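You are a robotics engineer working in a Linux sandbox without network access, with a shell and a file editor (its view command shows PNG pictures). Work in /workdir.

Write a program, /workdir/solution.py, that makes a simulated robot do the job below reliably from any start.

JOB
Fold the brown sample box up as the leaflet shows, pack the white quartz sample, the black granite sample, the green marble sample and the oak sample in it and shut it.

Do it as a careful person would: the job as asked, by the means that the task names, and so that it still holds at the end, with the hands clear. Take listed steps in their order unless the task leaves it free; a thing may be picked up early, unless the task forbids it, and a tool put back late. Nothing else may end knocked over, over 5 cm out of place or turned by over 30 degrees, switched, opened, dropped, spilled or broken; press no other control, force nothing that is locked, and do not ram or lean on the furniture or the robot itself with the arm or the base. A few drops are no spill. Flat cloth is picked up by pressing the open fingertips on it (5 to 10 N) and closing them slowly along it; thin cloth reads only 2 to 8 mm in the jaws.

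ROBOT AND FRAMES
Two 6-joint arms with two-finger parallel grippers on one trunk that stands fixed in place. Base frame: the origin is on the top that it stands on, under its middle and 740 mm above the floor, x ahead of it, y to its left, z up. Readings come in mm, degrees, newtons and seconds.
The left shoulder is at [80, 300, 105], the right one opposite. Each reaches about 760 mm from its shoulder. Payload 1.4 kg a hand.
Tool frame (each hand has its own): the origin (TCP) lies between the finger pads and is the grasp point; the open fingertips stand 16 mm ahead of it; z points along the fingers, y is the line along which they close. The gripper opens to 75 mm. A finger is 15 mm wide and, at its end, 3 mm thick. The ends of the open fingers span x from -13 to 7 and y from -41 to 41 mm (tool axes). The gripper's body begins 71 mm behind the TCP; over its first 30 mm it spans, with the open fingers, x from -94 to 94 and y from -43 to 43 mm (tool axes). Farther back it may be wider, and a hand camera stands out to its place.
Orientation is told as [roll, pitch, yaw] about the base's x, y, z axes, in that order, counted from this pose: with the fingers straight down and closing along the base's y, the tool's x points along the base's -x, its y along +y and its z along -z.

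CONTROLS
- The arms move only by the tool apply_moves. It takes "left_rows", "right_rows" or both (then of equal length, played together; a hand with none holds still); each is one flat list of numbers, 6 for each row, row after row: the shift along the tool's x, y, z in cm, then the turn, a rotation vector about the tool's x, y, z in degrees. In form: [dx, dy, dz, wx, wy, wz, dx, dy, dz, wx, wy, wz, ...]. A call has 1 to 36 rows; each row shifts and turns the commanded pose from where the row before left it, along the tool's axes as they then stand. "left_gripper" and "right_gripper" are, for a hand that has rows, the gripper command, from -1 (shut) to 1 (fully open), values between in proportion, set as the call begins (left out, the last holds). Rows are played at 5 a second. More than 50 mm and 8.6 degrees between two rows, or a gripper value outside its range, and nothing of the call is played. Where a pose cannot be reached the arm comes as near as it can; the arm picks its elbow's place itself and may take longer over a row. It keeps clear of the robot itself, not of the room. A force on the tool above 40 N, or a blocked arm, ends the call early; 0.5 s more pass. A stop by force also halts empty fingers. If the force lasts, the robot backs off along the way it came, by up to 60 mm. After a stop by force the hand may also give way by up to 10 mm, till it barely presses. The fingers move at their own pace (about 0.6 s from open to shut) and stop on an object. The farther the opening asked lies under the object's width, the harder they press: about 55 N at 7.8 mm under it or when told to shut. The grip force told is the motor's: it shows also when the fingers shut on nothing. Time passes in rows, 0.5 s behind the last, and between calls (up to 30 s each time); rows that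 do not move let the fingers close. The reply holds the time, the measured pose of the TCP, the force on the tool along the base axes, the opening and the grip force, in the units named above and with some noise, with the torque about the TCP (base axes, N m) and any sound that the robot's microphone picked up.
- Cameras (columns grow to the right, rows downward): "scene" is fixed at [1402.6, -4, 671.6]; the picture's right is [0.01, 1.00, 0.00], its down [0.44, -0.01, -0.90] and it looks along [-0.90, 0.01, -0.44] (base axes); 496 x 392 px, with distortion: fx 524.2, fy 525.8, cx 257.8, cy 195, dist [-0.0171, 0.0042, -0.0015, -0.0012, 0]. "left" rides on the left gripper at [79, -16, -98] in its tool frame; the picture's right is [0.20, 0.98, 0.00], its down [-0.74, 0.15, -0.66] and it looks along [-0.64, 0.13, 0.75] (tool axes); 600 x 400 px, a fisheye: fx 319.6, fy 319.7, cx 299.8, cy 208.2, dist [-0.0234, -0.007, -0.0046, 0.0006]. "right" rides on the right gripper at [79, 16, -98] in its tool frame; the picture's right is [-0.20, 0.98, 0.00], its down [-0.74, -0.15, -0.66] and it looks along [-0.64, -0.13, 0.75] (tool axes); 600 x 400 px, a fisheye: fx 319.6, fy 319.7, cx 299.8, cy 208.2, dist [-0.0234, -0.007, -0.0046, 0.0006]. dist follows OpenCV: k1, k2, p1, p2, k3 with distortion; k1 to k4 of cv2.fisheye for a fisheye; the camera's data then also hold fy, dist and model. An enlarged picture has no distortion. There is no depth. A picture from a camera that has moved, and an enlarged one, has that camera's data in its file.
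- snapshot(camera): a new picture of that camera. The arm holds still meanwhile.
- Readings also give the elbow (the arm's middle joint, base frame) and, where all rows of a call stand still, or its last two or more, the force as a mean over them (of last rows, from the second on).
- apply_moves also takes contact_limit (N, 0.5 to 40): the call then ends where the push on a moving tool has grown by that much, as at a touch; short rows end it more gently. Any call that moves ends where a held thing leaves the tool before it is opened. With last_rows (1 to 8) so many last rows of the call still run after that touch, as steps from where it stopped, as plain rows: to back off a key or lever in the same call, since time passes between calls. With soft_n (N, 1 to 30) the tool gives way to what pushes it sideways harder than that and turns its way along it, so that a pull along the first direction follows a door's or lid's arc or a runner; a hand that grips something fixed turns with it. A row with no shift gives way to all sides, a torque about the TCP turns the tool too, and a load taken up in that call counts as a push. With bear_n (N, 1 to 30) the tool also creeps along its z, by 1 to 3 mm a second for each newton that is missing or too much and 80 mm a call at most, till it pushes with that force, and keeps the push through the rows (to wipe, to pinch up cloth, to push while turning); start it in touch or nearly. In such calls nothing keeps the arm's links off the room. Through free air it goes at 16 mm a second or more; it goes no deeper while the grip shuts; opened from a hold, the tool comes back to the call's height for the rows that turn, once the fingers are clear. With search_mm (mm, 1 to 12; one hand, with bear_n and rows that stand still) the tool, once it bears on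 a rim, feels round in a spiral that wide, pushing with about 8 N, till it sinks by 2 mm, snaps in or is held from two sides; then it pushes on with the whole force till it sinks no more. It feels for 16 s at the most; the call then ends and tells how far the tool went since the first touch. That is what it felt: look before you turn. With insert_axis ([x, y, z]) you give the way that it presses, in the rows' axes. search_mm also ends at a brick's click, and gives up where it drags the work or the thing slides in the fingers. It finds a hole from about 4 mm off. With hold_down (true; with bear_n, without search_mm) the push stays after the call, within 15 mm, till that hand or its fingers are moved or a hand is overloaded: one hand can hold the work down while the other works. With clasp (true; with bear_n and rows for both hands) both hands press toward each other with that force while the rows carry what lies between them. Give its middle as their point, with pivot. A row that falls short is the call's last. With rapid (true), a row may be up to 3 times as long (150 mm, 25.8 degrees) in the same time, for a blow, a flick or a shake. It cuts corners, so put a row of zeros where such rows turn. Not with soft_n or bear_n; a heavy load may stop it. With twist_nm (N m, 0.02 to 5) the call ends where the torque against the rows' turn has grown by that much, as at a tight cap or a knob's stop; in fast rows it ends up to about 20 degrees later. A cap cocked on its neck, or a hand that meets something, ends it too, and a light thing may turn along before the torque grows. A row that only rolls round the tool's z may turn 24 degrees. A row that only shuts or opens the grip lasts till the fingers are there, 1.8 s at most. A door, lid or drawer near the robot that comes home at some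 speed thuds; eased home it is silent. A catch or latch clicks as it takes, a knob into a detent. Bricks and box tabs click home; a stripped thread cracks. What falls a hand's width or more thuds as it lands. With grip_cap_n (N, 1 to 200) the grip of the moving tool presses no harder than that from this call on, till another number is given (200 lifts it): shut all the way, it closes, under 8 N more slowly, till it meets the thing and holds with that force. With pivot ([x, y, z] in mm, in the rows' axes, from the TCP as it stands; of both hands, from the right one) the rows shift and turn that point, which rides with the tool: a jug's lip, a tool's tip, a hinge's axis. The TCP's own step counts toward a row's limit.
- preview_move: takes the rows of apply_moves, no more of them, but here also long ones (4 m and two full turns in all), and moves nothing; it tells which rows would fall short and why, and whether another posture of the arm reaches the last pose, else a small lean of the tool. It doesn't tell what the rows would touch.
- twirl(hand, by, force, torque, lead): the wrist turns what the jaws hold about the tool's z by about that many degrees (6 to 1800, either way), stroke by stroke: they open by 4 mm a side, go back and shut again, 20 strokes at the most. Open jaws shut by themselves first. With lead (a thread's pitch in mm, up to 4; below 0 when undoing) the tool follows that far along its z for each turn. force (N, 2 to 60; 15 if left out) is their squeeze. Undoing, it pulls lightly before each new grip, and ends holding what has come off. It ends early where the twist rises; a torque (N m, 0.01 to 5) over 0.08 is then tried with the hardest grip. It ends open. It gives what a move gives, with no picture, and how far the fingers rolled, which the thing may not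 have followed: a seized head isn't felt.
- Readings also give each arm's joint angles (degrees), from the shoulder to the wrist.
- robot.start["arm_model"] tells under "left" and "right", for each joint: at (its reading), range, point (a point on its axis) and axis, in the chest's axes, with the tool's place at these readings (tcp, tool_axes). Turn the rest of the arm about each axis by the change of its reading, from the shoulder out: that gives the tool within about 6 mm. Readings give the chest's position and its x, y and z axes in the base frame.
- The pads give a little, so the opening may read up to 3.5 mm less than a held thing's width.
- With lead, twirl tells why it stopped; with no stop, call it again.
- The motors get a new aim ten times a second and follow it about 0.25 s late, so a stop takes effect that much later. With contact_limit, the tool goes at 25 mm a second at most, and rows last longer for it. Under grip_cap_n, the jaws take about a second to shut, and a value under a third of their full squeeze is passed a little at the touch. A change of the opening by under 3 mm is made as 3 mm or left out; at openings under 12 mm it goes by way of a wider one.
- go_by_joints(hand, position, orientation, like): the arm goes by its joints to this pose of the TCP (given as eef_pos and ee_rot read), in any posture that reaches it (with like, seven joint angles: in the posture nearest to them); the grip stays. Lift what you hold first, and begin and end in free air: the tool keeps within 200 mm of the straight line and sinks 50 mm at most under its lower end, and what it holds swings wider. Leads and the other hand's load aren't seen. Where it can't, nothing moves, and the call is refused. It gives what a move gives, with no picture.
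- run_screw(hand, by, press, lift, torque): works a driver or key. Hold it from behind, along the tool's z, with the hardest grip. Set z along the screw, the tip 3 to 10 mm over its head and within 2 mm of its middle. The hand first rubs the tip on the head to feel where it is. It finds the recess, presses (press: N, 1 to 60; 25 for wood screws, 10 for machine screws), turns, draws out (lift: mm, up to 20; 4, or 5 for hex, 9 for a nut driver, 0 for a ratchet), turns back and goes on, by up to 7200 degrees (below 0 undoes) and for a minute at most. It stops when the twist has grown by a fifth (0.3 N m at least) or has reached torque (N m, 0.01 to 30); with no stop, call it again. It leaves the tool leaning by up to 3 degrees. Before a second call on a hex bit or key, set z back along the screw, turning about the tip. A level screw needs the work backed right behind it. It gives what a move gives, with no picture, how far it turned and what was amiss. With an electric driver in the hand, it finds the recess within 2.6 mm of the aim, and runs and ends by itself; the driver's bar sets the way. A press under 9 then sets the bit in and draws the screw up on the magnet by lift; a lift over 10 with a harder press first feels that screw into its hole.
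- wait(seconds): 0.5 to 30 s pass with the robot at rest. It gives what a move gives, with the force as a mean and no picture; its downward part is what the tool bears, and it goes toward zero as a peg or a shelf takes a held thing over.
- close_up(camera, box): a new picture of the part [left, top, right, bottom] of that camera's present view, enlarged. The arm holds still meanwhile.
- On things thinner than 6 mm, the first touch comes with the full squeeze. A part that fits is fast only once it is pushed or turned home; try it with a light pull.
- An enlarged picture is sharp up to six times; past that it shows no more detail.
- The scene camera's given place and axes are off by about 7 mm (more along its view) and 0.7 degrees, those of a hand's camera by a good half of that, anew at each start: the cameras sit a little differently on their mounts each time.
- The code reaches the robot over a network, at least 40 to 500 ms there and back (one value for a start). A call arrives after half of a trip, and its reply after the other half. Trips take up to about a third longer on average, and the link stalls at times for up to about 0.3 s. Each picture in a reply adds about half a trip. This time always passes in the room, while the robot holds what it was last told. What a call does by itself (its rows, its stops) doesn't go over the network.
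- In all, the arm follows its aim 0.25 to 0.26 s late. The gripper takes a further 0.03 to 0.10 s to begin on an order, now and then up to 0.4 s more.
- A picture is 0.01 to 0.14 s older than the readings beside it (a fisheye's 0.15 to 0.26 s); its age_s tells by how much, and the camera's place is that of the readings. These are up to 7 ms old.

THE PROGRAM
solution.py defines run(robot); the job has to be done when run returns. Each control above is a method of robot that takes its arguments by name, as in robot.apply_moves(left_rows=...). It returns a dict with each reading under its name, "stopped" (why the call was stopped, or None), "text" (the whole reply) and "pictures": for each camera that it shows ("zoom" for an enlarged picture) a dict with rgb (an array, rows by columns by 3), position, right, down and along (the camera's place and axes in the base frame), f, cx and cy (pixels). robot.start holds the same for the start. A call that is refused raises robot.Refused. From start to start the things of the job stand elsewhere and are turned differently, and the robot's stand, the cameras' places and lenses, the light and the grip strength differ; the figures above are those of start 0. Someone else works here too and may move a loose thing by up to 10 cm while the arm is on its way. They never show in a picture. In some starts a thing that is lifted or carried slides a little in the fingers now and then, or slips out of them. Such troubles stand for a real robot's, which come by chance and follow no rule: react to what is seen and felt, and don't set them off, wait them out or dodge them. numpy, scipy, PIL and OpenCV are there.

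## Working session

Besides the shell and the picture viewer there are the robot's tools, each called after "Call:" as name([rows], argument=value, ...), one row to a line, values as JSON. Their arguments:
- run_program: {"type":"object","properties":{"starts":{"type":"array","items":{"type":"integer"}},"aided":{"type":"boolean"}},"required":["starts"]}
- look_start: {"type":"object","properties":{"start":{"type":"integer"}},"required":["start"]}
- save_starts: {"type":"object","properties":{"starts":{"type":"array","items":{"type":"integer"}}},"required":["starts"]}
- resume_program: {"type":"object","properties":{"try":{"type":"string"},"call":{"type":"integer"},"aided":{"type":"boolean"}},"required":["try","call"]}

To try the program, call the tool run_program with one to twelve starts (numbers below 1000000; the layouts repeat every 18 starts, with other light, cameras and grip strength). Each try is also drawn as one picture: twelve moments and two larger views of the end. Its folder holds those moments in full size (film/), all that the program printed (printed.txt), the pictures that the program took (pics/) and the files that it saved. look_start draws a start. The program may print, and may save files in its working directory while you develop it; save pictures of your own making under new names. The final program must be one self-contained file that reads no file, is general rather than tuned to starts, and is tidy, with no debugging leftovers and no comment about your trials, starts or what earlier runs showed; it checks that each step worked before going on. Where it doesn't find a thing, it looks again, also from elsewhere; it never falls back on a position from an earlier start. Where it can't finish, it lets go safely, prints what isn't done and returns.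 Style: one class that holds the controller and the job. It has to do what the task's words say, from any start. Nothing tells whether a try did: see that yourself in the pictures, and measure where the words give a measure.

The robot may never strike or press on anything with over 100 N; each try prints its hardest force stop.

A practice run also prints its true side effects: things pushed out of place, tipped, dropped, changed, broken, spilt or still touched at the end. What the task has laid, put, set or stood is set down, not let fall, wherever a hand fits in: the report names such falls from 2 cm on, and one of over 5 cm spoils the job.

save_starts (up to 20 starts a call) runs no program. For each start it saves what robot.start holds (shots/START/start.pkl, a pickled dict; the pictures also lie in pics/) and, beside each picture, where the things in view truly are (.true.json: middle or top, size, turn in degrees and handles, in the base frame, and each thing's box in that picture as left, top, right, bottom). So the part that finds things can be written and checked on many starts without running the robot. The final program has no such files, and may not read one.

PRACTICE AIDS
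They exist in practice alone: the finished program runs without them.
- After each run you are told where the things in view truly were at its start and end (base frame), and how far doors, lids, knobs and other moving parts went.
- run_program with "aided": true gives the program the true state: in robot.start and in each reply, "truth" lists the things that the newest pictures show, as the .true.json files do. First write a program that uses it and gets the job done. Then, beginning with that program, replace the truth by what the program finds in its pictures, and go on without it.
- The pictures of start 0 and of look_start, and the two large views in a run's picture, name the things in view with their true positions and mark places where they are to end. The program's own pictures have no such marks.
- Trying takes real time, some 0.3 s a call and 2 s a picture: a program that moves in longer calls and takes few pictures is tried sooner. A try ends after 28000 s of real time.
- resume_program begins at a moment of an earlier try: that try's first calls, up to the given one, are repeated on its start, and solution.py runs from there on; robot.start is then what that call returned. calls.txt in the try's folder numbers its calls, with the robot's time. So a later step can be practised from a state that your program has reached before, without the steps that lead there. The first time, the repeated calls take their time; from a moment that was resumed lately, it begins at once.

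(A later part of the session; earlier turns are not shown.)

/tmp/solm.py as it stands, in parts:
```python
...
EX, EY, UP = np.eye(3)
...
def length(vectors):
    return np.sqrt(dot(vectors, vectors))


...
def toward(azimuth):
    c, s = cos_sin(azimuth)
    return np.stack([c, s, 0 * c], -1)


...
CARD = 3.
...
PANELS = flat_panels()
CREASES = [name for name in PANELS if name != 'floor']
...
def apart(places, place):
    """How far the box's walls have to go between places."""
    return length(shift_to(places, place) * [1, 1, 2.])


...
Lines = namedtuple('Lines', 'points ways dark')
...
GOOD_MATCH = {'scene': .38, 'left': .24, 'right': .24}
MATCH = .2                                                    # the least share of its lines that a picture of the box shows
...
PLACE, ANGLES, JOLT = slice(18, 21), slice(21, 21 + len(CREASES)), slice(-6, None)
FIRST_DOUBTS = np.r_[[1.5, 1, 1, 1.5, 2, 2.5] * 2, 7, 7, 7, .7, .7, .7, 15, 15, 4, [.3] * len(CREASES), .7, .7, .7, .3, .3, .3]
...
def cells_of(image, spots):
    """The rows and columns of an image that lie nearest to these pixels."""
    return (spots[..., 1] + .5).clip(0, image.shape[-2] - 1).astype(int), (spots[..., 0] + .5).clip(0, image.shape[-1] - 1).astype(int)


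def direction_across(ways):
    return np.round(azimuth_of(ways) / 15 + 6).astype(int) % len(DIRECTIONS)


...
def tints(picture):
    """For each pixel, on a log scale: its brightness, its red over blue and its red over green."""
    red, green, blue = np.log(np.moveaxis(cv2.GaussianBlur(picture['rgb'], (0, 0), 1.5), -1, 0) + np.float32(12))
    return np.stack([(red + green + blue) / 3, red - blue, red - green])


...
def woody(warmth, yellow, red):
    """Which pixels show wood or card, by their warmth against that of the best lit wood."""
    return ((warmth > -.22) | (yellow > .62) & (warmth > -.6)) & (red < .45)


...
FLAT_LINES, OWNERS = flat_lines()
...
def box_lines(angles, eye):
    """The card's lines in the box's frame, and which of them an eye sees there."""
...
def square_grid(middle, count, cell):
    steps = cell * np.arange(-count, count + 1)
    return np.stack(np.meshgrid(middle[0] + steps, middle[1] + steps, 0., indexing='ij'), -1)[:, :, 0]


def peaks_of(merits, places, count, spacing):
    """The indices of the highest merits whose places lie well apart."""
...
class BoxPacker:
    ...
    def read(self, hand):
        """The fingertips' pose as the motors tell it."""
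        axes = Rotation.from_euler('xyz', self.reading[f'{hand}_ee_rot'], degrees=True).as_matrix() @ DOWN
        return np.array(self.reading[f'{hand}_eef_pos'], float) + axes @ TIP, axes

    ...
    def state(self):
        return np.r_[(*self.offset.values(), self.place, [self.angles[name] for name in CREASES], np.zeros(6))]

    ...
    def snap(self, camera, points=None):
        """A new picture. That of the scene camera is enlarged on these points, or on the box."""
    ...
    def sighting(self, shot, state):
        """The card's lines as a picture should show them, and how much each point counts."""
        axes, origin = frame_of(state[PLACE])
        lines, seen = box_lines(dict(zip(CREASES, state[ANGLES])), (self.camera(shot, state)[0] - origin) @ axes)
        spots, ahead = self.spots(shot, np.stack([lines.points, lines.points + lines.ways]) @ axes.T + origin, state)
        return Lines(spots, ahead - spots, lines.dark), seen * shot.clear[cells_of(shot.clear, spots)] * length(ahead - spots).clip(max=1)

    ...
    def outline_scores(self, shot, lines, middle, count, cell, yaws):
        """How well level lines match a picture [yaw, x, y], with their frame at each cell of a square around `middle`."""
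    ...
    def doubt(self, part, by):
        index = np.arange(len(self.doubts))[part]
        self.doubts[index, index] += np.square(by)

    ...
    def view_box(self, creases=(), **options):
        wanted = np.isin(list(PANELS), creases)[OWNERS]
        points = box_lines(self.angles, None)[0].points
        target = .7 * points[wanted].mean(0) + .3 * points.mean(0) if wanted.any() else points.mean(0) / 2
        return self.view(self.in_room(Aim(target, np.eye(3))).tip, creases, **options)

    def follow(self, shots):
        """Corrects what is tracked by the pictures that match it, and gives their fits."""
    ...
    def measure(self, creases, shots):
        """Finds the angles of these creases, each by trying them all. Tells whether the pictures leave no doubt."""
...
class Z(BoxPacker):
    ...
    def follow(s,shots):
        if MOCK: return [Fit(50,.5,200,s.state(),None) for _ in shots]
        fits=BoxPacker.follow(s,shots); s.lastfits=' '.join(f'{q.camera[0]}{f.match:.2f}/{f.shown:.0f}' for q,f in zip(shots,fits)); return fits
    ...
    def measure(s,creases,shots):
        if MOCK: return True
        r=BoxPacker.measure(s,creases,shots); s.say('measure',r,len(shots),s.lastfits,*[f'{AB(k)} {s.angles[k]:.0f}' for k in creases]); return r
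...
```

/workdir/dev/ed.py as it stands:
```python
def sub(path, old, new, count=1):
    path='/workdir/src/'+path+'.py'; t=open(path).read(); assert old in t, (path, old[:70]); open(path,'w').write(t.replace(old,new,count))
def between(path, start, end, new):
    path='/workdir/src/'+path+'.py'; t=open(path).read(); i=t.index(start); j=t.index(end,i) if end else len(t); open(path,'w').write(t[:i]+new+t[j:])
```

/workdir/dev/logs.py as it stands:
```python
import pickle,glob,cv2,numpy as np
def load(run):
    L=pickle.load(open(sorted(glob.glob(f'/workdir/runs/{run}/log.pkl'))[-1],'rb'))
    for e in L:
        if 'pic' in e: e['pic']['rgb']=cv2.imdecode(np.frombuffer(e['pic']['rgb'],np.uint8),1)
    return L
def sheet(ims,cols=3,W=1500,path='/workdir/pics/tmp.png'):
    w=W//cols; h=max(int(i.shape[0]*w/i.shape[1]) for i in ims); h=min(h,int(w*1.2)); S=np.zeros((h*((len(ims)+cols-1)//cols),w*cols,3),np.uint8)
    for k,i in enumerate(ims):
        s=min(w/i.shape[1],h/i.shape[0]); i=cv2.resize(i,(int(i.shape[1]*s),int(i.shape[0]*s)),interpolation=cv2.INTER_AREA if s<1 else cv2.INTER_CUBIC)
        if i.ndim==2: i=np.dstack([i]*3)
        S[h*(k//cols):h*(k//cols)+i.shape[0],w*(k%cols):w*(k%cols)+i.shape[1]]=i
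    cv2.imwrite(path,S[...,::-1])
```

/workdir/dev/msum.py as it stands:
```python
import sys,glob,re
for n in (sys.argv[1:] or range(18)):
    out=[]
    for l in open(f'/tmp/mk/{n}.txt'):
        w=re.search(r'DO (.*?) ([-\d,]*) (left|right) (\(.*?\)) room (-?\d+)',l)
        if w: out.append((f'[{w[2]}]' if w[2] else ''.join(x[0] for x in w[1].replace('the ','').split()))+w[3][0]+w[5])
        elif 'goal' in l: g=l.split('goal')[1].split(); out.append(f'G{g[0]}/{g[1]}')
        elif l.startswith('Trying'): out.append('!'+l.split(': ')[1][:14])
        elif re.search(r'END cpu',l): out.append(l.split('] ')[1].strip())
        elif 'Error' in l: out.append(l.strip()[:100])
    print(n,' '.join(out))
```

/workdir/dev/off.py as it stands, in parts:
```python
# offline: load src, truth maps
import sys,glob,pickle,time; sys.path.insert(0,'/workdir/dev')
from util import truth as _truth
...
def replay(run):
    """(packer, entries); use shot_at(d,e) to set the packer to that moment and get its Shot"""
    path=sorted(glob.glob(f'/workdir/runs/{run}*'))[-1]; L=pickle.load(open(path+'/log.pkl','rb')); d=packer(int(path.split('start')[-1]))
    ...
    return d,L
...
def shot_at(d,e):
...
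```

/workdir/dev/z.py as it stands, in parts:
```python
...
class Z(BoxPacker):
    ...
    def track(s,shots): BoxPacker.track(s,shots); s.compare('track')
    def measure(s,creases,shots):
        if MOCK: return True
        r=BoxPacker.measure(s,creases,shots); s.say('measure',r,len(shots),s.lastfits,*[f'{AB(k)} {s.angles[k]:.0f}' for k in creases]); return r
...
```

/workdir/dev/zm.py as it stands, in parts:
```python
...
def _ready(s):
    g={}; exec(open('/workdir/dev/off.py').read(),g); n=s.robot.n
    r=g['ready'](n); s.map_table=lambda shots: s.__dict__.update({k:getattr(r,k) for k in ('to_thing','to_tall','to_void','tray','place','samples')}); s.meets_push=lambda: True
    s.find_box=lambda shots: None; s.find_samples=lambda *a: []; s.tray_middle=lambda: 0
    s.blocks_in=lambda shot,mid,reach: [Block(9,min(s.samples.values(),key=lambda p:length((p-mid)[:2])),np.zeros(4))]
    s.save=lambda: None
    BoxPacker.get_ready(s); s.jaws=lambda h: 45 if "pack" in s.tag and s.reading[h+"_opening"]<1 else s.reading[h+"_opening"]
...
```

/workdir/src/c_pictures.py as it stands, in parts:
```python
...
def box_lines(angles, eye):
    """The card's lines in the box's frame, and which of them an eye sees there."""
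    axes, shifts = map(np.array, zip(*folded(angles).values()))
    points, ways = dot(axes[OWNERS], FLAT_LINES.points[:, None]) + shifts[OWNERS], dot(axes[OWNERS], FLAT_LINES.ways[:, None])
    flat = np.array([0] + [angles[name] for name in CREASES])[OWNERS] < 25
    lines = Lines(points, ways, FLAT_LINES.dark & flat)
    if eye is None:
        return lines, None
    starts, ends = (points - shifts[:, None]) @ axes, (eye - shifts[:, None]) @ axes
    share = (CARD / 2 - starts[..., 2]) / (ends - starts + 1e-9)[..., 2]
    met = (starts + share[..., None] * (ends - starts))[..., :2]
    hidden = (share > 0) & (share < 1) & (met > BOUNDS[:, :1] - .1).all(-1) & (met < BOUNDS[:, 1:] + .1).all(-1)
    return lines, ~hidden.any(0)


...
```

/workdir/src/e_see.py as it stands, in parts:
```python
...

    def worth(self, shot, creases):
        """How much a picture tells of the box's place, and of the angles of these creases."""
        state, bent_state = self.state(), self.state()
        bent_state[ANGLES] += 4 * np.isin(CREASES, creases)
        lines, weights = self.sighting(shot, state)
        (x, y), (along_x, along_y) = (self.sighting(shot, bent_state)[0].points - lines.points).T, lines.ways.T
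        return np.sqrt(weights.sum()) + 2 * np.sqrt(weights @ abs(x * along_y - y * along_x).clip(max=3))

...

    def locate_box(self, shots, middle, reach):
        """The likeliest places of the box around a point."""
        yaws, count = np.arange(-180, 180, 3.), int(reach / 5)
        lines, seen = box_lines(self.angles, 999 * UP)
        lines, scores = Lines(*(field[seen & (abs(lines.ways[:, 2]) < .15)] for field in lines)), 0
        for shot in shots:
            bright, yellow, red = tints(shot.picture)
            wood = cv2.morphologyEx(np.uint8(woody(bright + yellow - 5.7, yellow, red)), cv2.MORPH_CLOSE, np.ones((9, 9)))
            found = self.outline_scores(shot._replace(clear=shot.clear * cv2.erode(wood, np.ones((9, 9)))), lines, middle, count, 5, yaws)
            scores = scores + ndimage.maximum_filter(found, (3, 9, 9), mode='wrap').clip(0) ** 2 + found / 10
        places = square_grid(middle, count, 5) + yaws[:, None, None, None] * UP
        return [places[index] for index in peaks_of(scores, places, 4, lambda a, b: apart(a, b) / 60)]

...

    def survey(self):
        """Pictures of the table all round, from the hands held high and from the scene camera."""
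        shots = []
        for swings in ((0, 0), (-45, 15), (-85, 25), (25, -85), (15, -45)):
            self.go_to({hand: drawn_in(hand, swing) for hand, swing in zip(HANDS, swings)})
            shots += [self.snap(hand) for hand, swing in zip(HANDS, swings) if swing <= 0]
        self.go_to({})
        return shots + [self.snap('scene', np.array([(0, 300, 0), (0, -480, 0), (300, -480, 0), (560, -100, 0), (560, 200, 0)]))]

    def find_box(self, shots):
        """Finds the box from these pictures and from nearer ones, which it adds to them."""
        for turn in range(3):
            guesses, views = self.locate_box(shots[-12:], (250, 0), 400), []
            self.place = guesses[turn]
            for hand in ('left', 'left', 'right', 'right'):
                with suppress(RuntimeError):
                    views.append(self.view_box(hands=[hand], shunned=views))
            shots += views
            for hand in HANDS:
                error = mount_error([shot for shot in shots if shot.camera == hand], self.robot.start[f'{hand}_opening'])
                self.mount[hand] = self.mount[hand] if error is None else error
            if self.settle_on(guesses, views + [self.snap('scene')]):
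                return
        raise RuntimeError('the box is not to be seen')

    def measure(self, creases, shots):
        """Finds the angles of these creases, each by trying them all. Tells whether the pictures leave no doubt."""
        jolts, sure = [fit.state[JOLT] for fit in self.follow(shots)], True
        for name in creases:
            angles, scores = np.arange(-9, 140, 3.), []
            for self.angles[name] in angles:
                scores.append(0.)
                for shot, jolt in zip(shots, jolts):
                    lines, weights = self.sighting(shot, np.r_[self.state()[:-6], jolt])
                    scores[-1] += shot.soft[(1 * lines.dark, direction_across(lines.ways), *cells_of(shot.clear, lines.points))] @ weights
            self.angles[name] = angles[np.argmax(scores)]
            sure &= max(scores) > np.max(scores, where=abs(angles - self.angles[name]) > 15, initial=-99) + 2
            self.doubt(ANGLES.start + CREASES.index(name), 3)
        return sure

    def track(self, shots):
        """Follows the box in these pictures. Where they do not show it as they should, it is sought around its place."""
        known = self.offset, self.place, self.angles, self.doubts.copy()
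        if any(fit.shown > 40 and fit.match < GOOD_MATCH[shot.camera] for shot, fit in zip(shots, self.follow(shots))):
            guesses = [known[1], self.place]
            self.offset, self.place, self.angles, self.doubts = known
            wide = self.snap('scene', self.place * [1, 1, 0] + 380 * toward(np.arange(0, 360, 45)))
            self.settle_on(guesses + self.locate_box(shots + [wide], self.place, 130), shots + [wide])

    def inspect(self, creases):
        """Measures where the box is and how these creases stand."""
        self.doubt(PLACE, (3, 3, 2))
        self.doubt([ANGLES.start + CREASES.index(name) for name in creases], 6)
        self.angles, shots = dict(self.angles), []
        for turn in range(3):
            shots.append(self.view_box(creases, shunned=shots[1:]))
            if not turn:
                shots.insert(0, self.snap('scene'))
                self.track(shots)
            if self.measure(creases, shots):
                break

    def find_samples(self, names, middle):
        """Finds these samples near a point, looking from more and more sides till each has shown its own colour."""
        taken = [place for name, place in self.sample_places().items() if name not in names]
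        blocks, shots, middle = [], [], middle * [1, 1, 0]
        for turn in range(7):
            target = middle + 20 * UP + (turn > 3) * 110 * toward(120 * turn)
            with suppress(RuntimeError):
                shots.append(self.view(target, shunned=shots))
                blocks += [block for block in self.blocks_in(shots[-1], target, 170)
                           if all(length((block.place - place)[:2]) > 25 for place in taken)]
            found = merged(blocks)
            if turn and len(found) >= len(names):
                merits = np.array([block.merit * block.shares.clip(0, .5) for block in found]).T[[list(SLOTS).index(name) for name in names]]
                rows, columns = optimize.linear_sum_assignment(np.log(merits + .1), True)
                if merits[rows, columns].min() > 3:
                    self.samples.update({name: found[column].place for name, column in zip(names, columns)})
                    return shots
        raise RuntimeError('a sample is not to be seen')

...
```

View /workdir/pics/tmp.png

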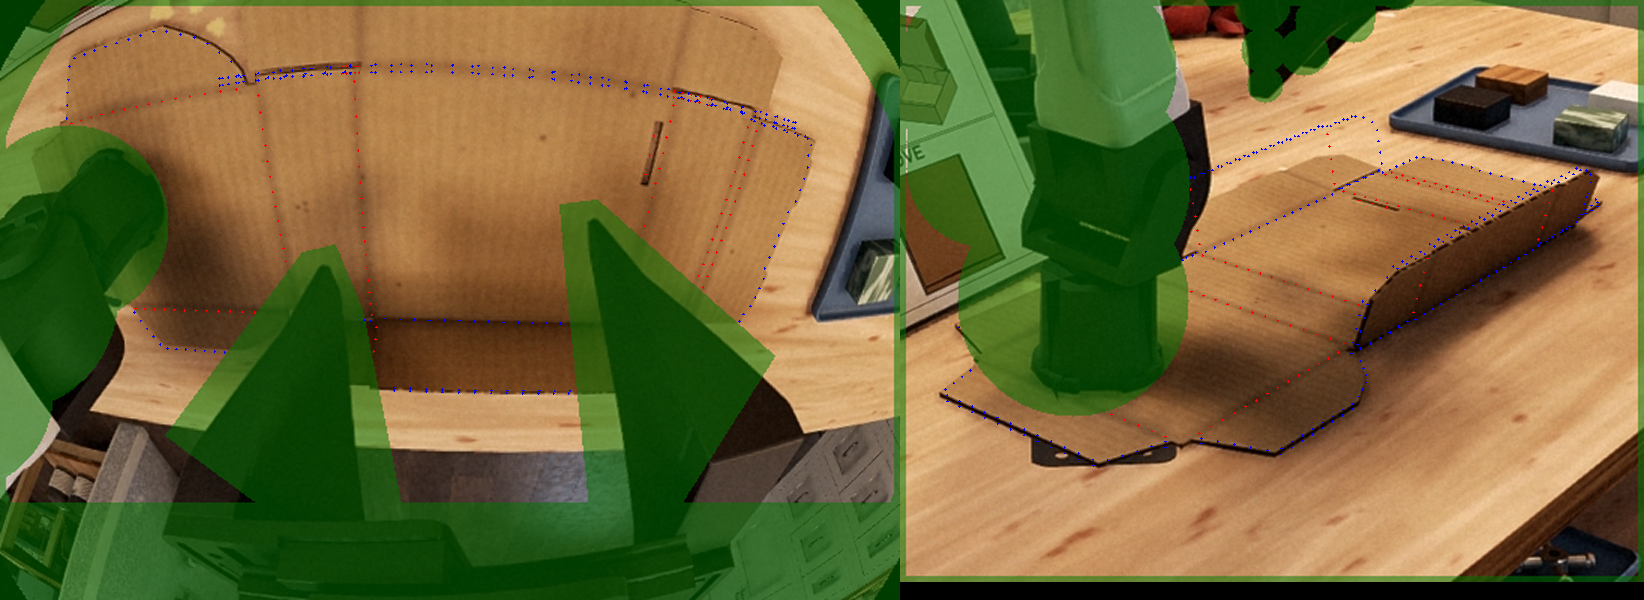

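```bash
cd /workdir && awk -F'[][ ]' '$2>=564 && $2<=602' runs/103_start2/log.txt | cut -c1-200; echo; grep -n "DO fold the lid up" runs/103_start10/log.txt; awk '/DO fold the lid up/{f=1} f' runs/103_start10/log.txt | cut -c1-200; python3 dev/msum.py 1 2 2>&1 | cut -c1-700
```

```text
[564 1276s] track at 211,97,-161 err 7,-1,1 s0.60/280 r0.57/334
[564 1276s] measure True 2 s0.60/280 r0.57/335
[564 1276s] inspect at 211,97,-161 err 7,-1,1 s0.60/280 r0.57/335
[564 1276s] STEP fold the lid up 1 cpu 285
[564 1276s] DO fold the lid up  right (180,) room 20 hold 0,-73,50 z44,44,-79 up44,-44
[567 1282s] track at 211,97,-161 err 7,-1,1 s0.58/291 l0.49/255
[570 1289s] track at 211,97,-161 err 7,-1,1 r0.57/185
[571 1291s]    -3,310,37 e-3,3,-2 F0,-1,0 op0 H3,3,-12 | | box 6,-3,-0
[572 1296s]    3,81,160 e3,3,-8 F0,1,3 op0 H3,3,-12 | lid=8 | box 6,-3,-0
[573 1299s]    3,5,113 e3,5,-9 F0,0,2 op0 H3,2,-12 | lid=49 | box 6,-3,-0
[575 1305s]    -0,234,154 e-0,-0,-7 F0,2,4 op0 H2,2,-11 | lid=24 | box 6,-3,-0
[579 1310s] track at 211,97,-160 err 7,-3,-1 s0.48/225 l0.49/291
[579 1310s] measure True 2 s0.48/225 l0.51/293 BW 45 lid 24
[579 1310s] inspect at 211,97,-160 err 7,-3,-1 s0.48/225 l0.51/293 BW 45/45 lid 24/24
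[579 1310s] STEP shut the lid 1 cpu 290
[579 1310s] DO shut the lid  left (180, -120, -30) room 20 hold 0,-21,87 z-0,-42,-91 up0,42
[582 1317s] track at 211,97,-160 err 7,-2,-1 s0.49/177 r0.54/96
[586 1327s] track at 211,97,-160 err 3,7,92 l0.29/72 s0.25/110
[586 1327s] OVERRIDE place
[587 1332s]    -32,-96,103 e-2,2,0 F0,-1,0 op0 H0,1,2 | BW=90 lid=75 | box 0,0,0
[588 1334s]    -34,-61,74 e-4,3,3 F1,3,-1 op0 H0,0,2 | lid=81 flap=70 | box 2,7,-3
[589 1335s]    -34,-61,62 e-4,6,5 F1,3,-1 op0 H1,-2,-1 | lid=86 flap=49 | box 3,9,-4
[590 1337s]    -30,-97,63 e0,0,1 F0,0,-1 op0 H1,-1,-1 | flap=44 | box 3,8,-4
[591 1338s]    -40,-117,101 e1,-0,-0 F-1,-1,1 op0 H1,-2,-4 | flap=26 | box 3,8,-4
[596 1343s] track at 211,87,-164 err 5,2,2 s0.26/161 r0.09/69 s0.34/109 BW 88/64 lid 93/58 flap 90/49
[596 1343s] measure True 2 s0.33/229 r0.32/232 BW 30 lid 93
[596 1343s] inspect at 211,87,-164 err 5,2,1 s0.33/229 r0.32/232 BW 30/64 lid 93/58 flap 90/49
[596 1343s] OVERRIDE angles
[596 1343s] STEP shut the lid 1 cpu 303
[596 1343s] DO shut the lid  left (180, -120, -30) room 23 hold 0,-21,87 z-0,-42,-91 up0,42
[599 1352s] track at 211,87,-164 err 5,2,1 s0.40/182 r0.42/129
[602 1361s] track at 197,152,-166 err 19,-63,3 l0.26/93 BW 90/65 lid 70/60 LBE 91/103 RBE 93/103
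[602 1361s] OVERRIDE place

367:[473 1060s] DO fold the lid up  right (180,) room 19 hold 0,-73,50 z0,44,-90 up0,-44
[473 1060s] DO fold the lid up  right (180,) room 19 hold 0,-73,50 z0,44,-90 up0,-44
[476 1066s] track at 350,-75,170 err -2,-3,-0 s0.57/265 l0.48/170
[479 1072s] track at 350,-75,170 err -2,-3,-0 r0.52/187
[480 1074s]    -3,308,46 e-3,2,6 F1,-2,-4 op0 H0,0,-8 | | box -2,-3,0
[481 1079s]    1,81,169 e1,2,1 F0,-2,-1 op0 H0,0,-8 | lid=8 | box -2,-4,0
[482 1082s]    2,3,123 e2,3,2 F0,-1,-2 op0 H0,0,-8 | lid=46 | box -2,-4,0
[484 1088s]    -1,234,163 e-1,-0,3 F0,-1,-2 op0 H0,0,-8 | lid=22 | box -2,-4,0
[488 1092s] track at 350,-74,170 err -2,-5,-1 s0.59/288 l0.57/279
[488 1092s] measure True 2 s0.59/287 l0.58/279 BW 45 lid 21
[488 1092s] inspect at 350,-74,170 err -2,-5,-1 s0.59/287 l0.58/279 BW 45/45 lid 21/22
[488 1092s] STEP shut the lid 1 cpu 213
[488 1092s] DO shut the lid  left (135, -60, 30) room 21 hold 0,-21,87 z-0,-42,-91 up0,42
[491 1098s] track at 350,-74,170 err -2,-5,-1 s0.58/285 r0.53/80
[494 1108s] track at 350,-74,170 err -2,-5,-1 l0.55/174 BW 90/45
[495 1110s]    29,-97,102 e-1,1,-1 F1,-1,1 op0 H0,-1,-2 | BW=45 lid=69 | box -1,-5,1
[496 1112s]    31,-62,71 e1,2,0 F0,2,0 op0 H0,-2,-2 | lid=75 flap=95 | box -1,-5,1
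[497 1113s]    32,-62,60 e2,5,3 F-0,3,0 op0 H0,-3,-4 | lid=81 | box -2,-3,2
[498 1114s]    29,-97,59 e-1,-0,-3 F1,-1,2 op0 H0,-2,-3 | lid=84 flap=92 | box -2,-3,2
[499 1115s]    42,-118,97 e0,-1,-5 F1,-1,2 op0 H0,-1,-2 | lid=92 flap=88 | box -2,-3,2
[503 1121s] track at 350,-76,171 err -2,-3,-1 s0.54/222 r0.56/223
[503 1121s] measure True 2 s0.54/222 r0.56/223 BW 90 lid 90
[503 1121s] inspect at 350,-76,171 err -2,-3,-1 s0.54/222 r0.56/223 BW 90/87 lid 90/92
[504 1126s] END cpu 219
1 
2 
```

```bash
cd /workdir && cat > /tmp/a2.py <<'E'
import re,glob
for r in sorted(glob.glob('runs/103_*')):
    print(r); cur=None; out=[]
    for l in open(r+'/log.txt'):
        w=re.search(r'DO (.*?) ([-\d,]*) (left|right) ',l)
        if w: cur=''.join(x[0] for x in w[1].replace('the ','').split())+'/'+w[3][0]; k=0; out.append([cur]); continue
        m=re.search(r'\]    (\S+) e(\S+) F(\S+)',l)
        if m and cur: out[-1].append(m[2])
    print('  '.join(f"{o[0]} {o[1]} {o[2] if len(o)>2 else ''} >{o[-1]}" for o in out if len(o)>1))
E
python3 /tmp/a2.py
```

```text
runs/103_start0
frsu/l -2,1,2 -2,-2,6 >0,1,-2  mb/l 0,1,0 0,-1,3 >-0,1,-3  flsu/r 1,-0,2 2,1,5 >-0,-2,0  flfei/r -1,-1,1 -3,-0,1 >-0,-3,-0  mb/l -0,1,2 0,0,3 >-1,0,-0  flbei/r -1,-1,1 -7,-2,1 >-2,-2,-1  mb/l 2,-0,3 1,-1,4 >0,2,1  mb/l 1,0,4 2,-1,3 >0,2,0  frfei/l 1,1,3 3,3,1 >2,0,0  mb/l 0,-0,3 1,-0,4 >1,1,1  mb/l 0,0,4 0,-0,6 >-0,2,3  frbei/r 3,-2,4 4,-4,0 >3,-3,0  mb/l 0,1,5 -0,1,6 >-1,1,2  cwt/r 1,-2,2 1,-2,6 >2,-4,0  ffwu/r 1,-2,2 1,-2,3 >2,-4,-1  lfw/r 2,-2,2 2,-2,2 >2,9,17  lfw/r -0,0,-0 -0,-0,1 >-0,-1,-1  mb/l 2,2,-4 2,0,-3 >3,-0,-3  mb/l -2,-3,1 -4,-4,4 >-2,-2,0
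runs/103_start10
flsu/r -1,-1,2 -0,-1,5 >-0,-0,-2  mb/r 2,-2,1 1,-2,2 >1,1,-2  frsu/l 0,-0,-0 -2,2,7 >-0,-2,-1  frfei/l -1,1,0 3,3,0 >0,2,-3  flfei/r -0,1,1 -3,3,-1 >-1,1,-2  mb/r -1,-1,1 -0,-0,2 >1,1,-1  mb/l 1,1,0 1,2,1 >3,1,-3  frbei/r 0,-0,2 4,-4,0 >-0,-0,-1  mb/l 2,1,-0 3,-0,2 >2,-1,-5  flbei/r 0,-0,2 -4,-2,1 >1,1,-2  cwt/l 2,3,0 2,4,5 >2,1,-2  ffwu/l 3,2,1 2,3,1 >1,1,-1  lfw/l 1,1,1 2,2,2 >-1,2,-3  mb/l 0,1,-2 0,1,1 >-0,-0,-2  fbwu/l -0,1,2 -1,1,3 >-1,0,-5  blw/r 0,-1,3 -1,-0,1 >1,-1,-1  brw/r -2,0,-4 -2,-0,-1 >-1,1,-4  bf/r 0,0,-0 -2,-0,0 >-1,-2,-1  slw/r -1,0,3 -4,-1,5 >-2,-0,4  srw/l 1,-0,-5 0,2,1 >-1,-1,-4  mb/l 1,-2,-2 0,-1,-3 >1,-2,-7  pwqs/l -0,-3,-5 2,-3,3 >-1,-2,-1  pbgs/l 0,-3,-6 0,-3,1 >0,-3,-7  pgms/r 1,3,-4 -0,3,7 >-1,2,-4  pos/l 0,1,-6 1,1,3 >1,-1,-7  flu/r -3,2,6 1,2,1 >-1,-0,3  sl/l -1,1,-1 1,2,0 >0,-1,-5
runs/103_start2
flsu/r -0,1,2 -1,-1,6 >-0,2,-2  frsu/l 0,-2,-1 -1,0,6 >3,-1,-0  frsu/l 1,-2,-0 -2,2,7 >-0,-3,-0  frfei/l 0,-1,-1 3,1,-1 >-1,0,-1  flfei/r 1,2,0 -2,3,0 >1,2,-2  mb/l -2,-2,1 -2,-0,3 >-2,-3,-3  mb/l 0,-1,-1 -1,-0,2 >1,2,-2  flbei/r 2,-1,-0 -4,-2,-1 >0,1,-3  mb/r 1,1,0 -1,-1,2 >2,2,-3  mb/l 0,4,2 0,3,4 >-2,1,-4  frbei/r 0,-1,0 6,-4,-1 >2,-2,-3  cwt/l 1,1,-1 2,2,6 >0,-1,-1  ffwu/l 1,2,4 1,-0,3 >1,-1,-2  lfw/l 1,0,1 0,0,3 >-2,0,-4  mb/l -2,-2,0 -2,1,3 >-1,0,-0  fbwu/r 3,4,-9 1,5,-6 >-1,4,-10  mb/l 2,0,1 0,2,3 >0,0,0  mb/r 3,1,-6 4,3,-4 >3,3,-3  brw/l 2,1,2 1,-1,4 >-2,-1,-2  mb/r 1,-3,-2 2,-4,-0 >-0,-1,-7  mb/l 2,2,1 2,1,4 >0,1,-1  mb/r 4,4,-12 4,4,-10 >3,1,-12  mb/r 2,2,-12 3,4,-9 >1,4,-9  blw/r -0,-0,-4 -2,2,-4 >3,1,-7  mb/r 3,3,-17 1,4,-12 >-0,6,-12  bf/r -1,1,-4 -3,3,-6 >0,1,-5  slw/r -2,1,-6 -5,1,-3 >-1,2,-5  mb/r 3,3,-10 2,3,-8 >3,3,-14  srw/r -2,0,-8 -2,2,-9 >-1,2,-9  pwqs/l -1,-1,-2 -2,1,3 >-0,-0,-3  pbgs/l -3,2,-2 0,1,4 >1,-1,-2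  pgms/l 2,0,-1 3,-1,6 >3,-2,-3  pos/l -0,1,-0 1,2,5 >-0,0,-2  flu/r -3,3,-2 3,3,-8 >-0,-0,-7  sl/l -2,2,0 -4,3,3 >1,-0,-0  flu/r 1,1,-1 4,19,14 >-1,1,0
runs/103_start4
flsu/r 0,-1,1 1,-1,6 >-2,0,1  flsu/r -0,-1,2 0,0,6 >0,-3,3  frsu/l -2,-2,-2 0,-2,5 >-1,2,-1  mb/l 1,-1,1 -2,-3,2 >1,-1,2  flfei/r -1,-1,1 -5,3,1 >-2,-1,-2  flbei/r -1,1,3 -6,-2,1 >-2,1,2  mb/l -3,0,-1 -3,-0,-0 >0,-2,-1  frfei/r -1,-0,5 3,1,2 >-1,-3,0  mb/r -1,-1,3 1,-1,5 >-1,-2,3
```

```bash
cd /workdir && cat > /tmp/a2.py <<'E'
import re,glob
for r in sorted(glob.glob('runs/103_*')):
    cur=None; out={'l':[],'r':[]}; rows=[]
    for l in open(r+'/log.txt'):
        w=re.search(r'DO (.*?) ([-\d,]*) (left|right) ',l)
        if w: cur=w[3][0]; out[cur].append([]); continue
        m=re.search(r'\]    (\S+) e(\S+) F(\S+)',l)
        if m and cur: out[cur][-1].append((int(m[2].split(',')[2]),int(m[3].split(',')[2])))
    for h in out: print(r[5:],h,' '.join(f"{o[0][0]}:{o[0][1]}>{o[-1][0]}:{o[-1][1]}" for o in out[h] if o))
E
python3 /tmp/a2.py; python3 dev/msum.py 1 2 5 6 2>&1 | cut -c1-900
```

```text
103_start0 l 2:-1>-2:1 0:0>-3:2 2:-1>0:0 3:-2>1:-1 4:-3>0:0 3:-1>0:0 3:-2>1:0 4:-2>3:-1 5:-2>2:-1 -4:2>-3:1 1:1>0:2
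103_start0 r 2:-1>0:0 1:-2>0:0 1:-1>-1:0 4:-2>0:0 2:-3>0:-1 2:-2>-1:1 2:-1>17:-18 0:0>-1:1
103_start10 l 0:0>-1:1 0:0>-3:1 0:0>-3:2 0:0>-5:2 0:0>-2:2 1:-1>-1:0 1:-1>-3:1 -2:1>-2:1 2:0>-5:1 -5:1>-4:1 -2:0>-7:3 -5:1>-1:0 -6:2>-7:2 -6:2>-7:3 -1:1>-5:2
103_start10 r 2:-1>-2:1 1:-1>-2:1 1:-1>-2:1 1:-1>-1:1 2:-2>-1:1 2:-1>-2:1 3:0>-1:1 -4:3>-4:2 0:0>-1:1 3:-2>4:-2 -4:1>-4:1 6:-4>3:-2
103_start2 l -1:1>0:0 0:0>0:0 -1:0>-1:0 1:0>-3:1 -1:0>-2:1 2:-1>-4:1 -1:1>-1:1 4:-3>-2:1 1:-1>-4:2 0:0>0:0 1:-1>0:0 2:-1>-2:1 1:0>-1:1 -2:1>-3:2 -2:1>-2:1 -1:0>-3:2 0:0>-2:2 0:0>0:1
103_start2 r 2:-1>-2:2 0:0>-2:1 0:0>-3:1 0:0>-3:3 0:0>-3:2 -9:5>-10:9 -6:6>-3:3 -2:2>-7:7 -12:7>-12:4 -12:4>-9:3 -4:2>-7:4 -17:5>-12:4 -4:2>-5:4 -6:3>-5:3 -10:3>-14:4 -8:8>-9:9 -2:0>-7:4 -1:1>0:-1
103_start4 l -2:1>-1:1 1:-1>2:-1 -1:0>-1:0
103_start4 r 1:-1>1:-1 2:-2>3:-2 1:-1>-2:1 3:-3>2:-1 5:-2>0:-1 3:-2>3:-2
1 
2 flsur32 frsul23 frfeil26 flfeir24 G220,-100,-170/12 G360,-160,100/12 [220,-100,-170]l40 flbeir20 G360,-140,-140/18 [360,-140,-140]r32 frbeir39 cwtl31 ffwul15 lfwl17 G480,-120,130/18 [480,-120,130]r28 fbwul20 G320,-200,20/27 G320,-200,20/27 [320,-200,20]r34 brwl40 blwl14 bfl16 slwl19 srwl17 pwqsl40 pbgsl40 pgmsr40 posr40 flul40 slr19 END cpu 125
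5 
6 frsul24 flsur21 G200,0,40/13 [200,0,40]r21 flfeir17 GFalse/-99 !there is no ro GFalse/-99 !there is no ro GFalse/-99 !there is no ro END cpu 40
```

```bash
cd /workdir && awk '/DO lock the front/{f=1} /DO move/{f=0} f' runs/103_start2/log.txt | cut -c1-230; echo;  awk '/DO lock the front/{f=1} /DO move/{f=0} f' runs/103_start0/log.txt | cut -c1-330 | head -42
```

```text
[248 575s] DO lock the front wall  left (1,) room 19 hold 0,25,2 z-0,-62,-79 up-44,44
[251 584s] track at 290,-58,-140 err 8,2,0 s0.63/347 r0.54/222
[254 594s] track at 290,-58,-140 err 9,1,0 l0.52/188
[255 596s]    -11,-167,111 e1,0,1 F-0,0,-1 op52 H1,-1,-14 | | box 7,-5,-0
[256 597s]    -12,-167,77 e0,0,3 F-0,0,-2 op52 H1,-1,-14 | | box 7,-5,-0
[257 599s]    -10,-144,75 e2,-1,2 F-1,0,-1 op52 H1,-1,-14 | WT=44 | box 7,-5,-0
[258 600s]    -11,-109,82 e1,2,1 F-0,1,-1 op52 H1,-1,-14 | FW=66 WT=48 | box 7,-5,-0
[259 602s]    -10,-87,78 e2,2,0 F-0,1,-1 op52 H1,-1,-14 | FW=77 WT=57 | box 7,-5,-0
[260 604s]    -10,-68,69 e2,-1,1 F-0,1,-2 op52 H1,-1,-14 | FW=90 WT=61 IW=4 LFE=104 RFE=101 | box 7,-5,-1
[261 605s]    -10,-64,57 e2,-3,3 F-1,0,-6 op52 H1,-1,-14 | WT=72 IW=10 LS=85 LFE=110 RS=85 RFE=106 | box 7,-5,-1
[262 606s]    -9,-63,48 e3,-2,5 F-1,1,-8 op52 H1,-1,-14 | WT=83 LS=90 RS=89 | box 7,-5,-1
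[263 607s]    -10,-64,46 e2,-0,11 F-1,0,-11 op52 H1,-1,-14 | IW=14 | box 7,-5,-1
[264 608s]    -9,-62,44 e3,2,14 F-1,1,-14 op46 H1,-1,-14 | WT=87 LFE=108 RFE=103 | box 7,-5,-1
[265 610s]    -9,-59,43 e3,7,17 F-1,1,-15 op39 H1,-1,-14 | | box 7,-5,-1
[266 611s]    -9,-63,43 e3,4,21 F-1,2,-14 op27 H1,-1,-14 | WT=74 IW=39 LFE=105 RFE=101 | box 7,-5,-1
[267 612s]    -10,-72,38 e2,2,16 F-1,2,-12 op13 H1,-1,-14 | WT=89 IW=73 LFE=90 RFE=90 | box 7,-5,-1
[268 613s]    -10,-66,16 e2,2,6 F-1,0,-5 op24 H1,-1,-14 | WT=92 IW=65 | box 7,-5,-1
[269 614s]    -11,-67,16 e1,3,8 F-1,1,-4 op19 H1,-1,-14 | WT=82 IW=82 | box 7,-5,-1
[270 616s] STOPPED stopped in row 3 (left hand): the held thing left the tool; the commanded pose is now the measured one
[271 617s]    -10,-71,14 e2,2,6 F-0,0,-3 op12 H1,-1,-14 | WT=70 IW=106 | box 7,-5,-1
[272 618s]    -12,-72,20 e0,-1,0 F-0,0,-0 op16 H1,-1,-14 | | box 7,-5,-1
[273 620s]    -11,-72,20 e1,1,0 F-0,-0,-0 op9 H1,-1,-14 | IW=110 | box 7,-5,-1
[274 622s]    -11,-73,18 e1,-0,8 F-1,1,-18 op9 H1,-1,-14 | | box 7,-5,-1
[275 623s]    -12,-73,7 e-0,-1,1 F-0,0,-1 op16 H1,-1,-14 | IW=106 | box 7,-5,-1
[276 624s]    -12,-72,18 e0,-1,-2 F0,-0,1 op16 H1,-1,-14 | | box 7,-5,-1
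[277 626s]    -12,-73,18 e0,1,-2 F0,-0,1 op9 H1,-1,-14 | IW=111 | box 7,-5,-1
[278 628s] heard: click, click
[278 628s]    -10,-74,3 e2,-0,-7 F0,-0,-11 op10 H1,-1,-14 | WT=82 IW=99 | box 7,-5,-1
[279 630s]    -14,-74,4 e-2,-2,-2 F0,0,1 op16 H1,-1,-14 | | box 7,-5,-1
[280 631s]    -13,-67,9 e-1,-1,1 F0,-0,-0 op26 H1,-1,-14 | | box 7,-5,-1
[281 632s]    -13,-68,76 e-1,-2,-4 F0,-0,2 op26 H1,-1,-14 | | box 7,-5,-1
[282 634s]    -2,-71,78 e-2,-0,-2 F0,-0,1 op0 H1,-1,-14 | | box 7,-5,-1
[283 636s]    -0,-71,51 e-0,-0,1 F0,0,-17 op0 H1,-1,-14 | IW=97 | box 7,-5,-1
[284 638s]    -2,-71,91 e-2,0,-4 F1,-0,2 op0 H1,-1,-14 | | box 7,-5,-1
[288 646s] track at 290,-58,-141 err 9,1,1 s0.63/332 r0.56/285
[288 646s] measure True 2 s0.63/331 r0.57/285
[288 646s] inspect at 290,-58,-141 err 9,1,1 s0.63/331 r0.57/285
[288 646s] STEP fold the back wall up 1 cpu 117
[288 646s] goal 280,-40,-140 14 6s

[263 701s] DO lock the front wall  right (-1,) room 18 hold 0,25,2 z-31,-31,-90 up-0,-44
[266 712s] track at 162,17,-10 err -3,-1,-0 s0.65/319 l0.50/225
[270 727s] track at 162,17,-10 err -3,-1,-0 r0.52/157
[271 730s]    14,-164,112 e2,-2,2 F0,0,-1 op52 H-1,-1,-13 | | box 3,1,0
[272 731s]    14,-165,79 e2,-2,2 F0,0,-2 op52 H-1,-1,-13 | | box 3,1,0
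[273 733s]    15,-143,78 e3,-5,1 F-0,1,-1 op52 H-1,-1,-13 | | box 3,1,0
[274 735s]    15,-113,82 e3,-2,1 F-0,1,-1 op52 H-1,-1,-13 | FW=60 WT=52 | box 3,1,0
[275 736s]    15,-91,79 e3,-3,1 F-0,1,-1 op52 H-1,-1,-13 | FW=69 WT=64 | box 3,1,0
[276 738s]    14,-72,68 e2,-5,0 F-0,1,-2 op52 H-1,-1,-13 | FW=80 WT=72 IW=4 LFE=96 RFE=96 | box 3,1,0
[277 740s]    14,-63,57 e2,-3,3 F0,0,-6 op52 H-1,-1,-13 | FW=88 WT=77 IW=8 LS=84 LFE=108 RS=84 RFE=107 | box 3,1,0
[278 741s]    14,-60,50 e2,1,6 F1,0,-9 op52 H-1,-1,-13 | FW=91 WT=81 LS=88 LFE=112 RS=88 RFE=111 | box 3,1,0
[279 742s]    14,-60,46 e2,3,11 F1,0,-13 op52 H-1,-1,-13 | IW=13 | box 3,1,0
[280 744s]    14,-57,44 e2,6,14 F2,1,-16 op46 H-1,-1,-13 | IW=18 LS=90 RS=90 | box 3,1,0
[281 745s]    14,-57,43 e2,9,17 F2,2,-18 op40 H-1,-1,-13 | WT=78 IW=22 | box 3,1,0
[282 746s] STOPPED stopped in row 2 (right hand): the force on the tool passed its limit at 40 N (the readings are from after the stop); the commanded pose is now the measured one
Trying to lock the front wall: stopped in row 2 (right hand): the force on the tool passed its limit at 40 N (the readings are from after the stop); the commanded pose is now the measured one.
[291 764s] track at 168,28,-9 err -3,-1,-1 s0.58/324 l0.44/324 IW 1/28
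[291 764s] measure False 2 s0.58/322 l0.44/325 FW 51 WT 69 IW 0 LS 81 LFE 90 RS 81 RFE 87
[293 773s] measure True 3 s0.58/334 l0.47/301 l0.46/314 FW 54 WT 66 IW 0 LS 81 LFE 90 RS 81 RFE 90
[293 773s] inspect at 168,28,-9 err -3,-1,-1 s0.58/334 l0.47/301 l0.46/314 FW 54/51 WT 66/46 IW 0/28 LS 81/80 LFE 90/89 RS 81/80 RFE 90/89
[293 773s] OVERRIDE angles
[293 773s] STEP lock the front wall 1 cpu 135
[293 773s] DO lock the front wall  right (-1,) room 18 hold 0,25,2 z-31,-31,-90 up-0,-44
[296 780s] track at 168,28,-9 err -3,-1,-1 s0.65/302 l0.50/232
[300 795s] track at 168,28,-9 err -3,-1,-0 r0.51/151
[301 798s]    12,-134,110 e-0,0,-0 F0,-0,-0 op52 H-0,-0,-12 | FW=51 WT=46 IW=28 LS=80 LFE=89 RS=80 RFE=89 | box 3,1,0
[302 800s]    12,-135,74 e-0,-0,1 F0,0,-1 op52 H-0,-0,-12 | | box 3,1,0
[303 801s]    13,-112,72 e1,-3,-1 F-0,0,0 op52 H-0,-0,-12 | FW=54 | box 3,1,0
[304 803s]    13,-81,70 e1,1,-0 F-0,1,-0 op52 H-0,-1,-12 | FW=71 WT=54 | box 3,1,0
[305 805s]    13,-65,62 e1,-0,-1 F-0,1,-1 op52 H-0,-1,-12 | FW=79 WT=60 IW=31 LFE=97 RFE=97 | box 3,1,0
[306 806s]    13,-60,54 e1,0,0 F-0,-0,-4 op52 H-0,-0,-12 | FW=85 WT=56 IW=39 LS=83 LFE=105 RS=83 RFE=106 | box 3,1,0
[307 808s]    11,-56,47 e-1,5,4 F0,-0,-7 op52 H-0,-0,-12 | FW=90 IW=42 LS=86 LFE=112 RS=86 RFE=113 | box 3,1,0
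[308 809s]    12,-56,45 e-0,8,10 F1,-0,-11 op52 H-0,0,-12 | IW=44 | box 3,1,0
[309 810s]    13,-54,43 e1,10,13 F1,1,-15 op46 H-0,-0,-12 | WT=52 IW=49 | box 3,1,0
[310 812s]    12,-57,42 e0,9,16 F2,1,-17 op40 H-0,-0,-12 | WT=38 IW=69 LFE=110 RFE=110 | box 3,1,0
[311 813s]    12,-67,21 e0,1,-1 F-0,-0,-3 op24 H-0,-0,-12 | FW=88 WT=71 IW=84 LFE=89 RS=89 RFE=90 | box 3,1,0
[312 815s]    13,-71,21 e1,2,-1 F-0,-0,-3 op14 H-0,-0,-12 | FW=90 IW=98 LS=88 | box 3,1,0
[313 816s]    13,-66,11 e1,1,1 F-0,-0,-2 op24 H-0,-0,-12 | WT=78 IW=83 | box 3,1,0
[314 818s] STOPPED stopped in row 3 (right hand): the held thing left the tool; the commanded pose is now the measured one
[315 819s]    13,-68,11 e1,2,3 F0,0,-2 op17 H-1,-0,-12 | IW=92 | box 3,2,0
[316 821s] STOPPED stopped in row 3 (right hand): the held thing left the tool; the commanded pose is now the measured one
[317 822s]    12,-72,9 e-0,1,1 F0,0,-1 op12 H-1,-1,-13 | WT=75 IW=104 | box 3,1,0
```

```bash
cd /workdir && cat dev/ed.py && cp -r src /tmp/src_1345 && cat > /tmp/ed1.py <<'E'
import sys; sys.path.insert(0,'/workdir/dev')
from ed import *
sub('c_pictures','''    """The card's lines in the box's frame, and which of them an eye sees there."""''','''    """The card's lines in the box's frame, and how well an eye sees them there. Those of a panel seen edge-on fall together."""''')
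sub('c_pictures','''    return lines, ~hidden.any(0)
''','''    slant = abs(ends[OWNERS, 0, 2] - CARD / 2) / length(eye - points)
    return lines, ~hidden.any(0) * np.clip(slant / .12, .3, 1)
''')
between('e_see','    def locate_box','    def survey','''    def fits_well(self, shots):
        return all(fit.shown < 40 or fit.match > GOOD_MATCH[shot.camera] for shot, fit in zip(shots, self.follow(shots)))

    def locate_box(self, shots, place, reach, turn):
        """The likeliest places of the box within this reach and this turn of a place."""
        yaws, count = place[2] + np.arange(-turn, turn, 3.), int(reach / 5)
        lines, seen = box_lines(self.angles, 999 * UP)
        lines, scores = Lines(*(field[(seen > 0) & (abs(lines.ways[:, 2]) < .15)] for field in lines)), 0
        for shot in shots:
            bright, yellow, red = tints(shot.picture)
            wood = cv2.morphologyEx(np.uint8(woody(bright + yellow - 5.7, yellow, red)), cv2.MORPH_CLOSE, np.ones((9, 9)))
            found = self.outline_scores(shot._replace(clear=shot.clear * cv2.erode(wood, np.ones((9, 9)))), lines, place, count, 5, yaws)
            scores = scores + ndimage.maximum_filter(found, (3, 9, 9), mode='wrap').clip(0) ** 2 + found / 10
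        places = square_grid(place, count, 5) + yaws[:, None, None, None] * UP
        return [places[index] for index in peaks_of(scores, places, 4, lambda a, b: apart(a, b) / 60)]

    def settle_on(self, guesses, shots):
        """Takes the guess at the box's place that fits the pictures best, if it fits most of them, and tells whether it does."""
        known, outcomes = (self.offset, self.place, self.angles, self.doubts), []
        for guess in guesses:
            self.offset, self.place, self.angles, self.doubts = known[0], guess, known[2], known[3].copy()
            self.doubt(PLACE, FIRST_DOUBTS[PLACE])
            fits = [fit for fit in self.follow(shots) if fit.match > MATCH]
            outcomes.append((sum(fit.score for fit in fits), len(fits) > len(shots) / 2, (self.offset, self.place, self.angles, self.doubts)))
        _, found, best = max(outcomes, key=lambda outcome: outcome[0])
        self.offset, self.place, self.angles, self.doubts = best if found else known
        return found

''')
sub('e_see','self.locate_box(shots[-12:], (250, 0), 400), []','self.locate_box(shots[-12:], (250, 0, 0), 400, 180), []')
between('e_see','    def measure','    def find_samples','''    def measure(self, creases, shots):
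        """Finds the angles of these creases by trying them all, together with those of the crease that each hangs on.
        Tells whether the pictures leave no doubt."""
        jolts, sure = [fit.state[JOLT] for fit in self.follow(shots)], True
        for name in sorted(creases, key=CREASES.index):
            parent = PANELS[name].parent
            tried = {name: range(-9, 140, 3), **{parent: range(0, 97, 6) for _ in range(parent in creases)}}
            trials, scores = np.array(list(product(*tried.values())), float), []
            for angles in trials:
                self.angles.update(zip(tried, angles))
                scores.append(0.)
                for shot, jolt in zip(shots, jolts):
                    lines, weights = self.sighting(shot, np.r_[self.state()[:-6], jolt])
                    scores[-1] += shot.soft[(1 * lines.dark, direction_across(lines.ways), *cells_of(shot.clear, lines.points))] @ weights
            best = trials[np.argmax(scores)]
            self.angles.update(zip(tried, best))
            sure &= max(scores) > np.max(scores, where=abs(trials.sum(1) - best.sum()) > 15, initial=-99) + 2
        self.doubt_angles(creases, 2)
        return self.fits_well(shots) and sure

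    def track(self, shots):
        """Follows the box in these pictures. Where they do not show it as they should, it is sought around its place."""
        known = self.offset, self.place, self.angles, self.doubts.copy()
        if not self.fits_well(shots):
            guesses = [known[1], self.place]
            self.offset, self.place, self.angles, self.doubts = known
            wide = self.snap('scene', self.place * [1, 1, 0] + 380 * toward(np.arange(0, 360, 45)))
            self.settle_on(guesses + self.locate_box(shots + [wide], self.place, 130, 39), shots + [wide])

    def inspect(self, creases):
        """Measures where the box is and how these creases stand."""
        self.doubt(PLACE, (3, 3, 2))
        self.doubt_angles(creases, 6)
        self.angles, shots = dict(self.angles), []
        for turn in range(3):
            shots.append(self.view_box(creases, shunned=shots[1:]))
            if not turn:
                shots.insert(0, self.snap('scene'))
            self.track(shots)
            if self.measure(creases, shots):
                break

''')
sub('e_see','''    def worth(self''','''    def doubt_angles(self, creases, by):
        self.doubt([ANGLES.start + CREASES.index(name) for name in creases], by)

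    def worth(self''')
E
python3 /tmp/ed1.py; cat > /tmp/a3.py <<'E'
exec(open('/workdir/dev/off.py').read())
run=sys.argv[1]; d,L=replay(run)
for n in map(int,sys.argv[2].split(',')):
    es=[e for e in L if n-int(sys.argv[4])<=e['n']<=n]; cre=sys.argv[3].split(',')
    shots=[shot_at(d,e) for e in es][::-1]; t=time.time(); T=es[-1]['things']
    if len(sys.argv)>5: d.place=d.place+np.array(eval(sys.argv[5]))
    print([ (e['n'],e['camera']) for e in es], d.measure(cre,shots), {k:(round(d.angles[k]),round(T[k]['now'])) for k in cre}, d.place, T['box']['centre'], T['box']['yaw'],[round(f.match,2) for f in d.follow(shots)], round(time.time()-t,1))
E
export OMP_NUM_THREADS=1; python3 /tmp/a3.py 103_start2 70 "right side" 1;  python3 /tmp/a3.py 103_start2 595 "back wall,lid" 1; python3 /tmp/a3.py 103_start2 616,579 "back wall,lid" 2;  python3 /tmp/a3.py 103_start0 291 "front wall,wall top,inner wall,left side,left front ear" 1; python3 dev/msum.py 1 5 8 9 2>&1 | cut -c1-900
```

```text
def sub(path, old, new, count=1):
    path='/workdir/src/'+path+'.py'; t=open(path).read(); assert old in t, (path, old[:70]); open(path,'w').write(t.replace(old,new,count))
def between(path, start, end, new):
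    path='/workdir/src/'+path+'.py'; t=open(path).read(); i=t.index(start); j=t.index(end,i) if end else len(t); open(path,'w').write(t[:i]+new+t[j:])
[(69, 'right'), (70, 'scene')] True {'right side': (6, 6)} [ 244.6 -144.1  135.7] [233.0, -144.0, 2.0] 136.0 [np.float64(0.54), np.float64(0.44)] 1.7
[(594, 'right'), (595, 'scene')] True {'back wall': (60, 64), 'lid': (60, 58)} [ 216.    89.4 -162.5] [211.0, 87.0, 2.0] -164.0 [np.float64(0.42), np.float64(0.46)] 8.4
[(614, 'right'), (616, 'left')] True {'back wall': (41, 9), 'lid': (4, 44)} [ 201.2  164.8 -164.5] [193.0, 161.0, 2.0] -168.0 [np.float64(0.35), np.float64(0.39)] 8.9
[(578, 'left'), (579, 'scene')] True {'back wall': (44, 45), 'lid': (25, 24)} [ 218.5   94.4 -160.7] [211.0, 97.0, 2.0] -160.0 [np.float64(0.49), np.float64(0.52)] 7.9
[(290, 'left'), (291, 'scene')] False {'front wall': (49, 51), 'wall top': (82, 46), 'inner wall': (-8, 28), 'left side': (79, 80), 'left front ear': (90, 89)} [164.9  26.7  -9.6] [168.0, 28.0, 2.0] -9.0 [np.float64(0.62), np.float64(0.48)] 20.0
1 flsur34 frsul34 flfeir17 G340,-60,60/12 G300,-140,120/12 G300,-180,110/12 [340,-60,60]l40 flbeir28 G320,-160,120/14 G320,-160,120/14 [320,-160,120]r40 frfeil14 frbeil14 G260,0,-170/18 [260,0,-170]r40 cwtl34 ffwul17 lfwl17 fbwur23 G220,180,-170/28 G220,180,-170/28 [220,180,-170]r32 blwr34 brwr30 bfr22 srwr29 slwl24 pwqsl40 pbgsr40 pgmsl16 posl24 flur12 G240,160,160/12 [240,160,160]l11 sll14 END cpu 149
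5 flsul32 frsur22 G340,20,-70/12 G220,0,-110/13 G300,-40,-120/12 G300,0,-70/14 [300,0,-70]l40 flfeil28 frbeir24 G220,0,-110/12 G300,0,-100/12 [300,0,-100]l40 frfeir14 G240,40,-120/16 [240,40,-120]l40 flbeil10 cwtl10 ffwul11 lfwl27 fbwur14 G400,100,160/25 G400,100,160/25 [400,100,160]r40 blwr40 brwr40 bfr12 srwr40 slwr19 pwqsr40 pbgsr40 pgmsl26 posr21 G380,-120,40/13 [380,-120,40]r13 flul40 slr20 END cpu 150
8 
9 
```

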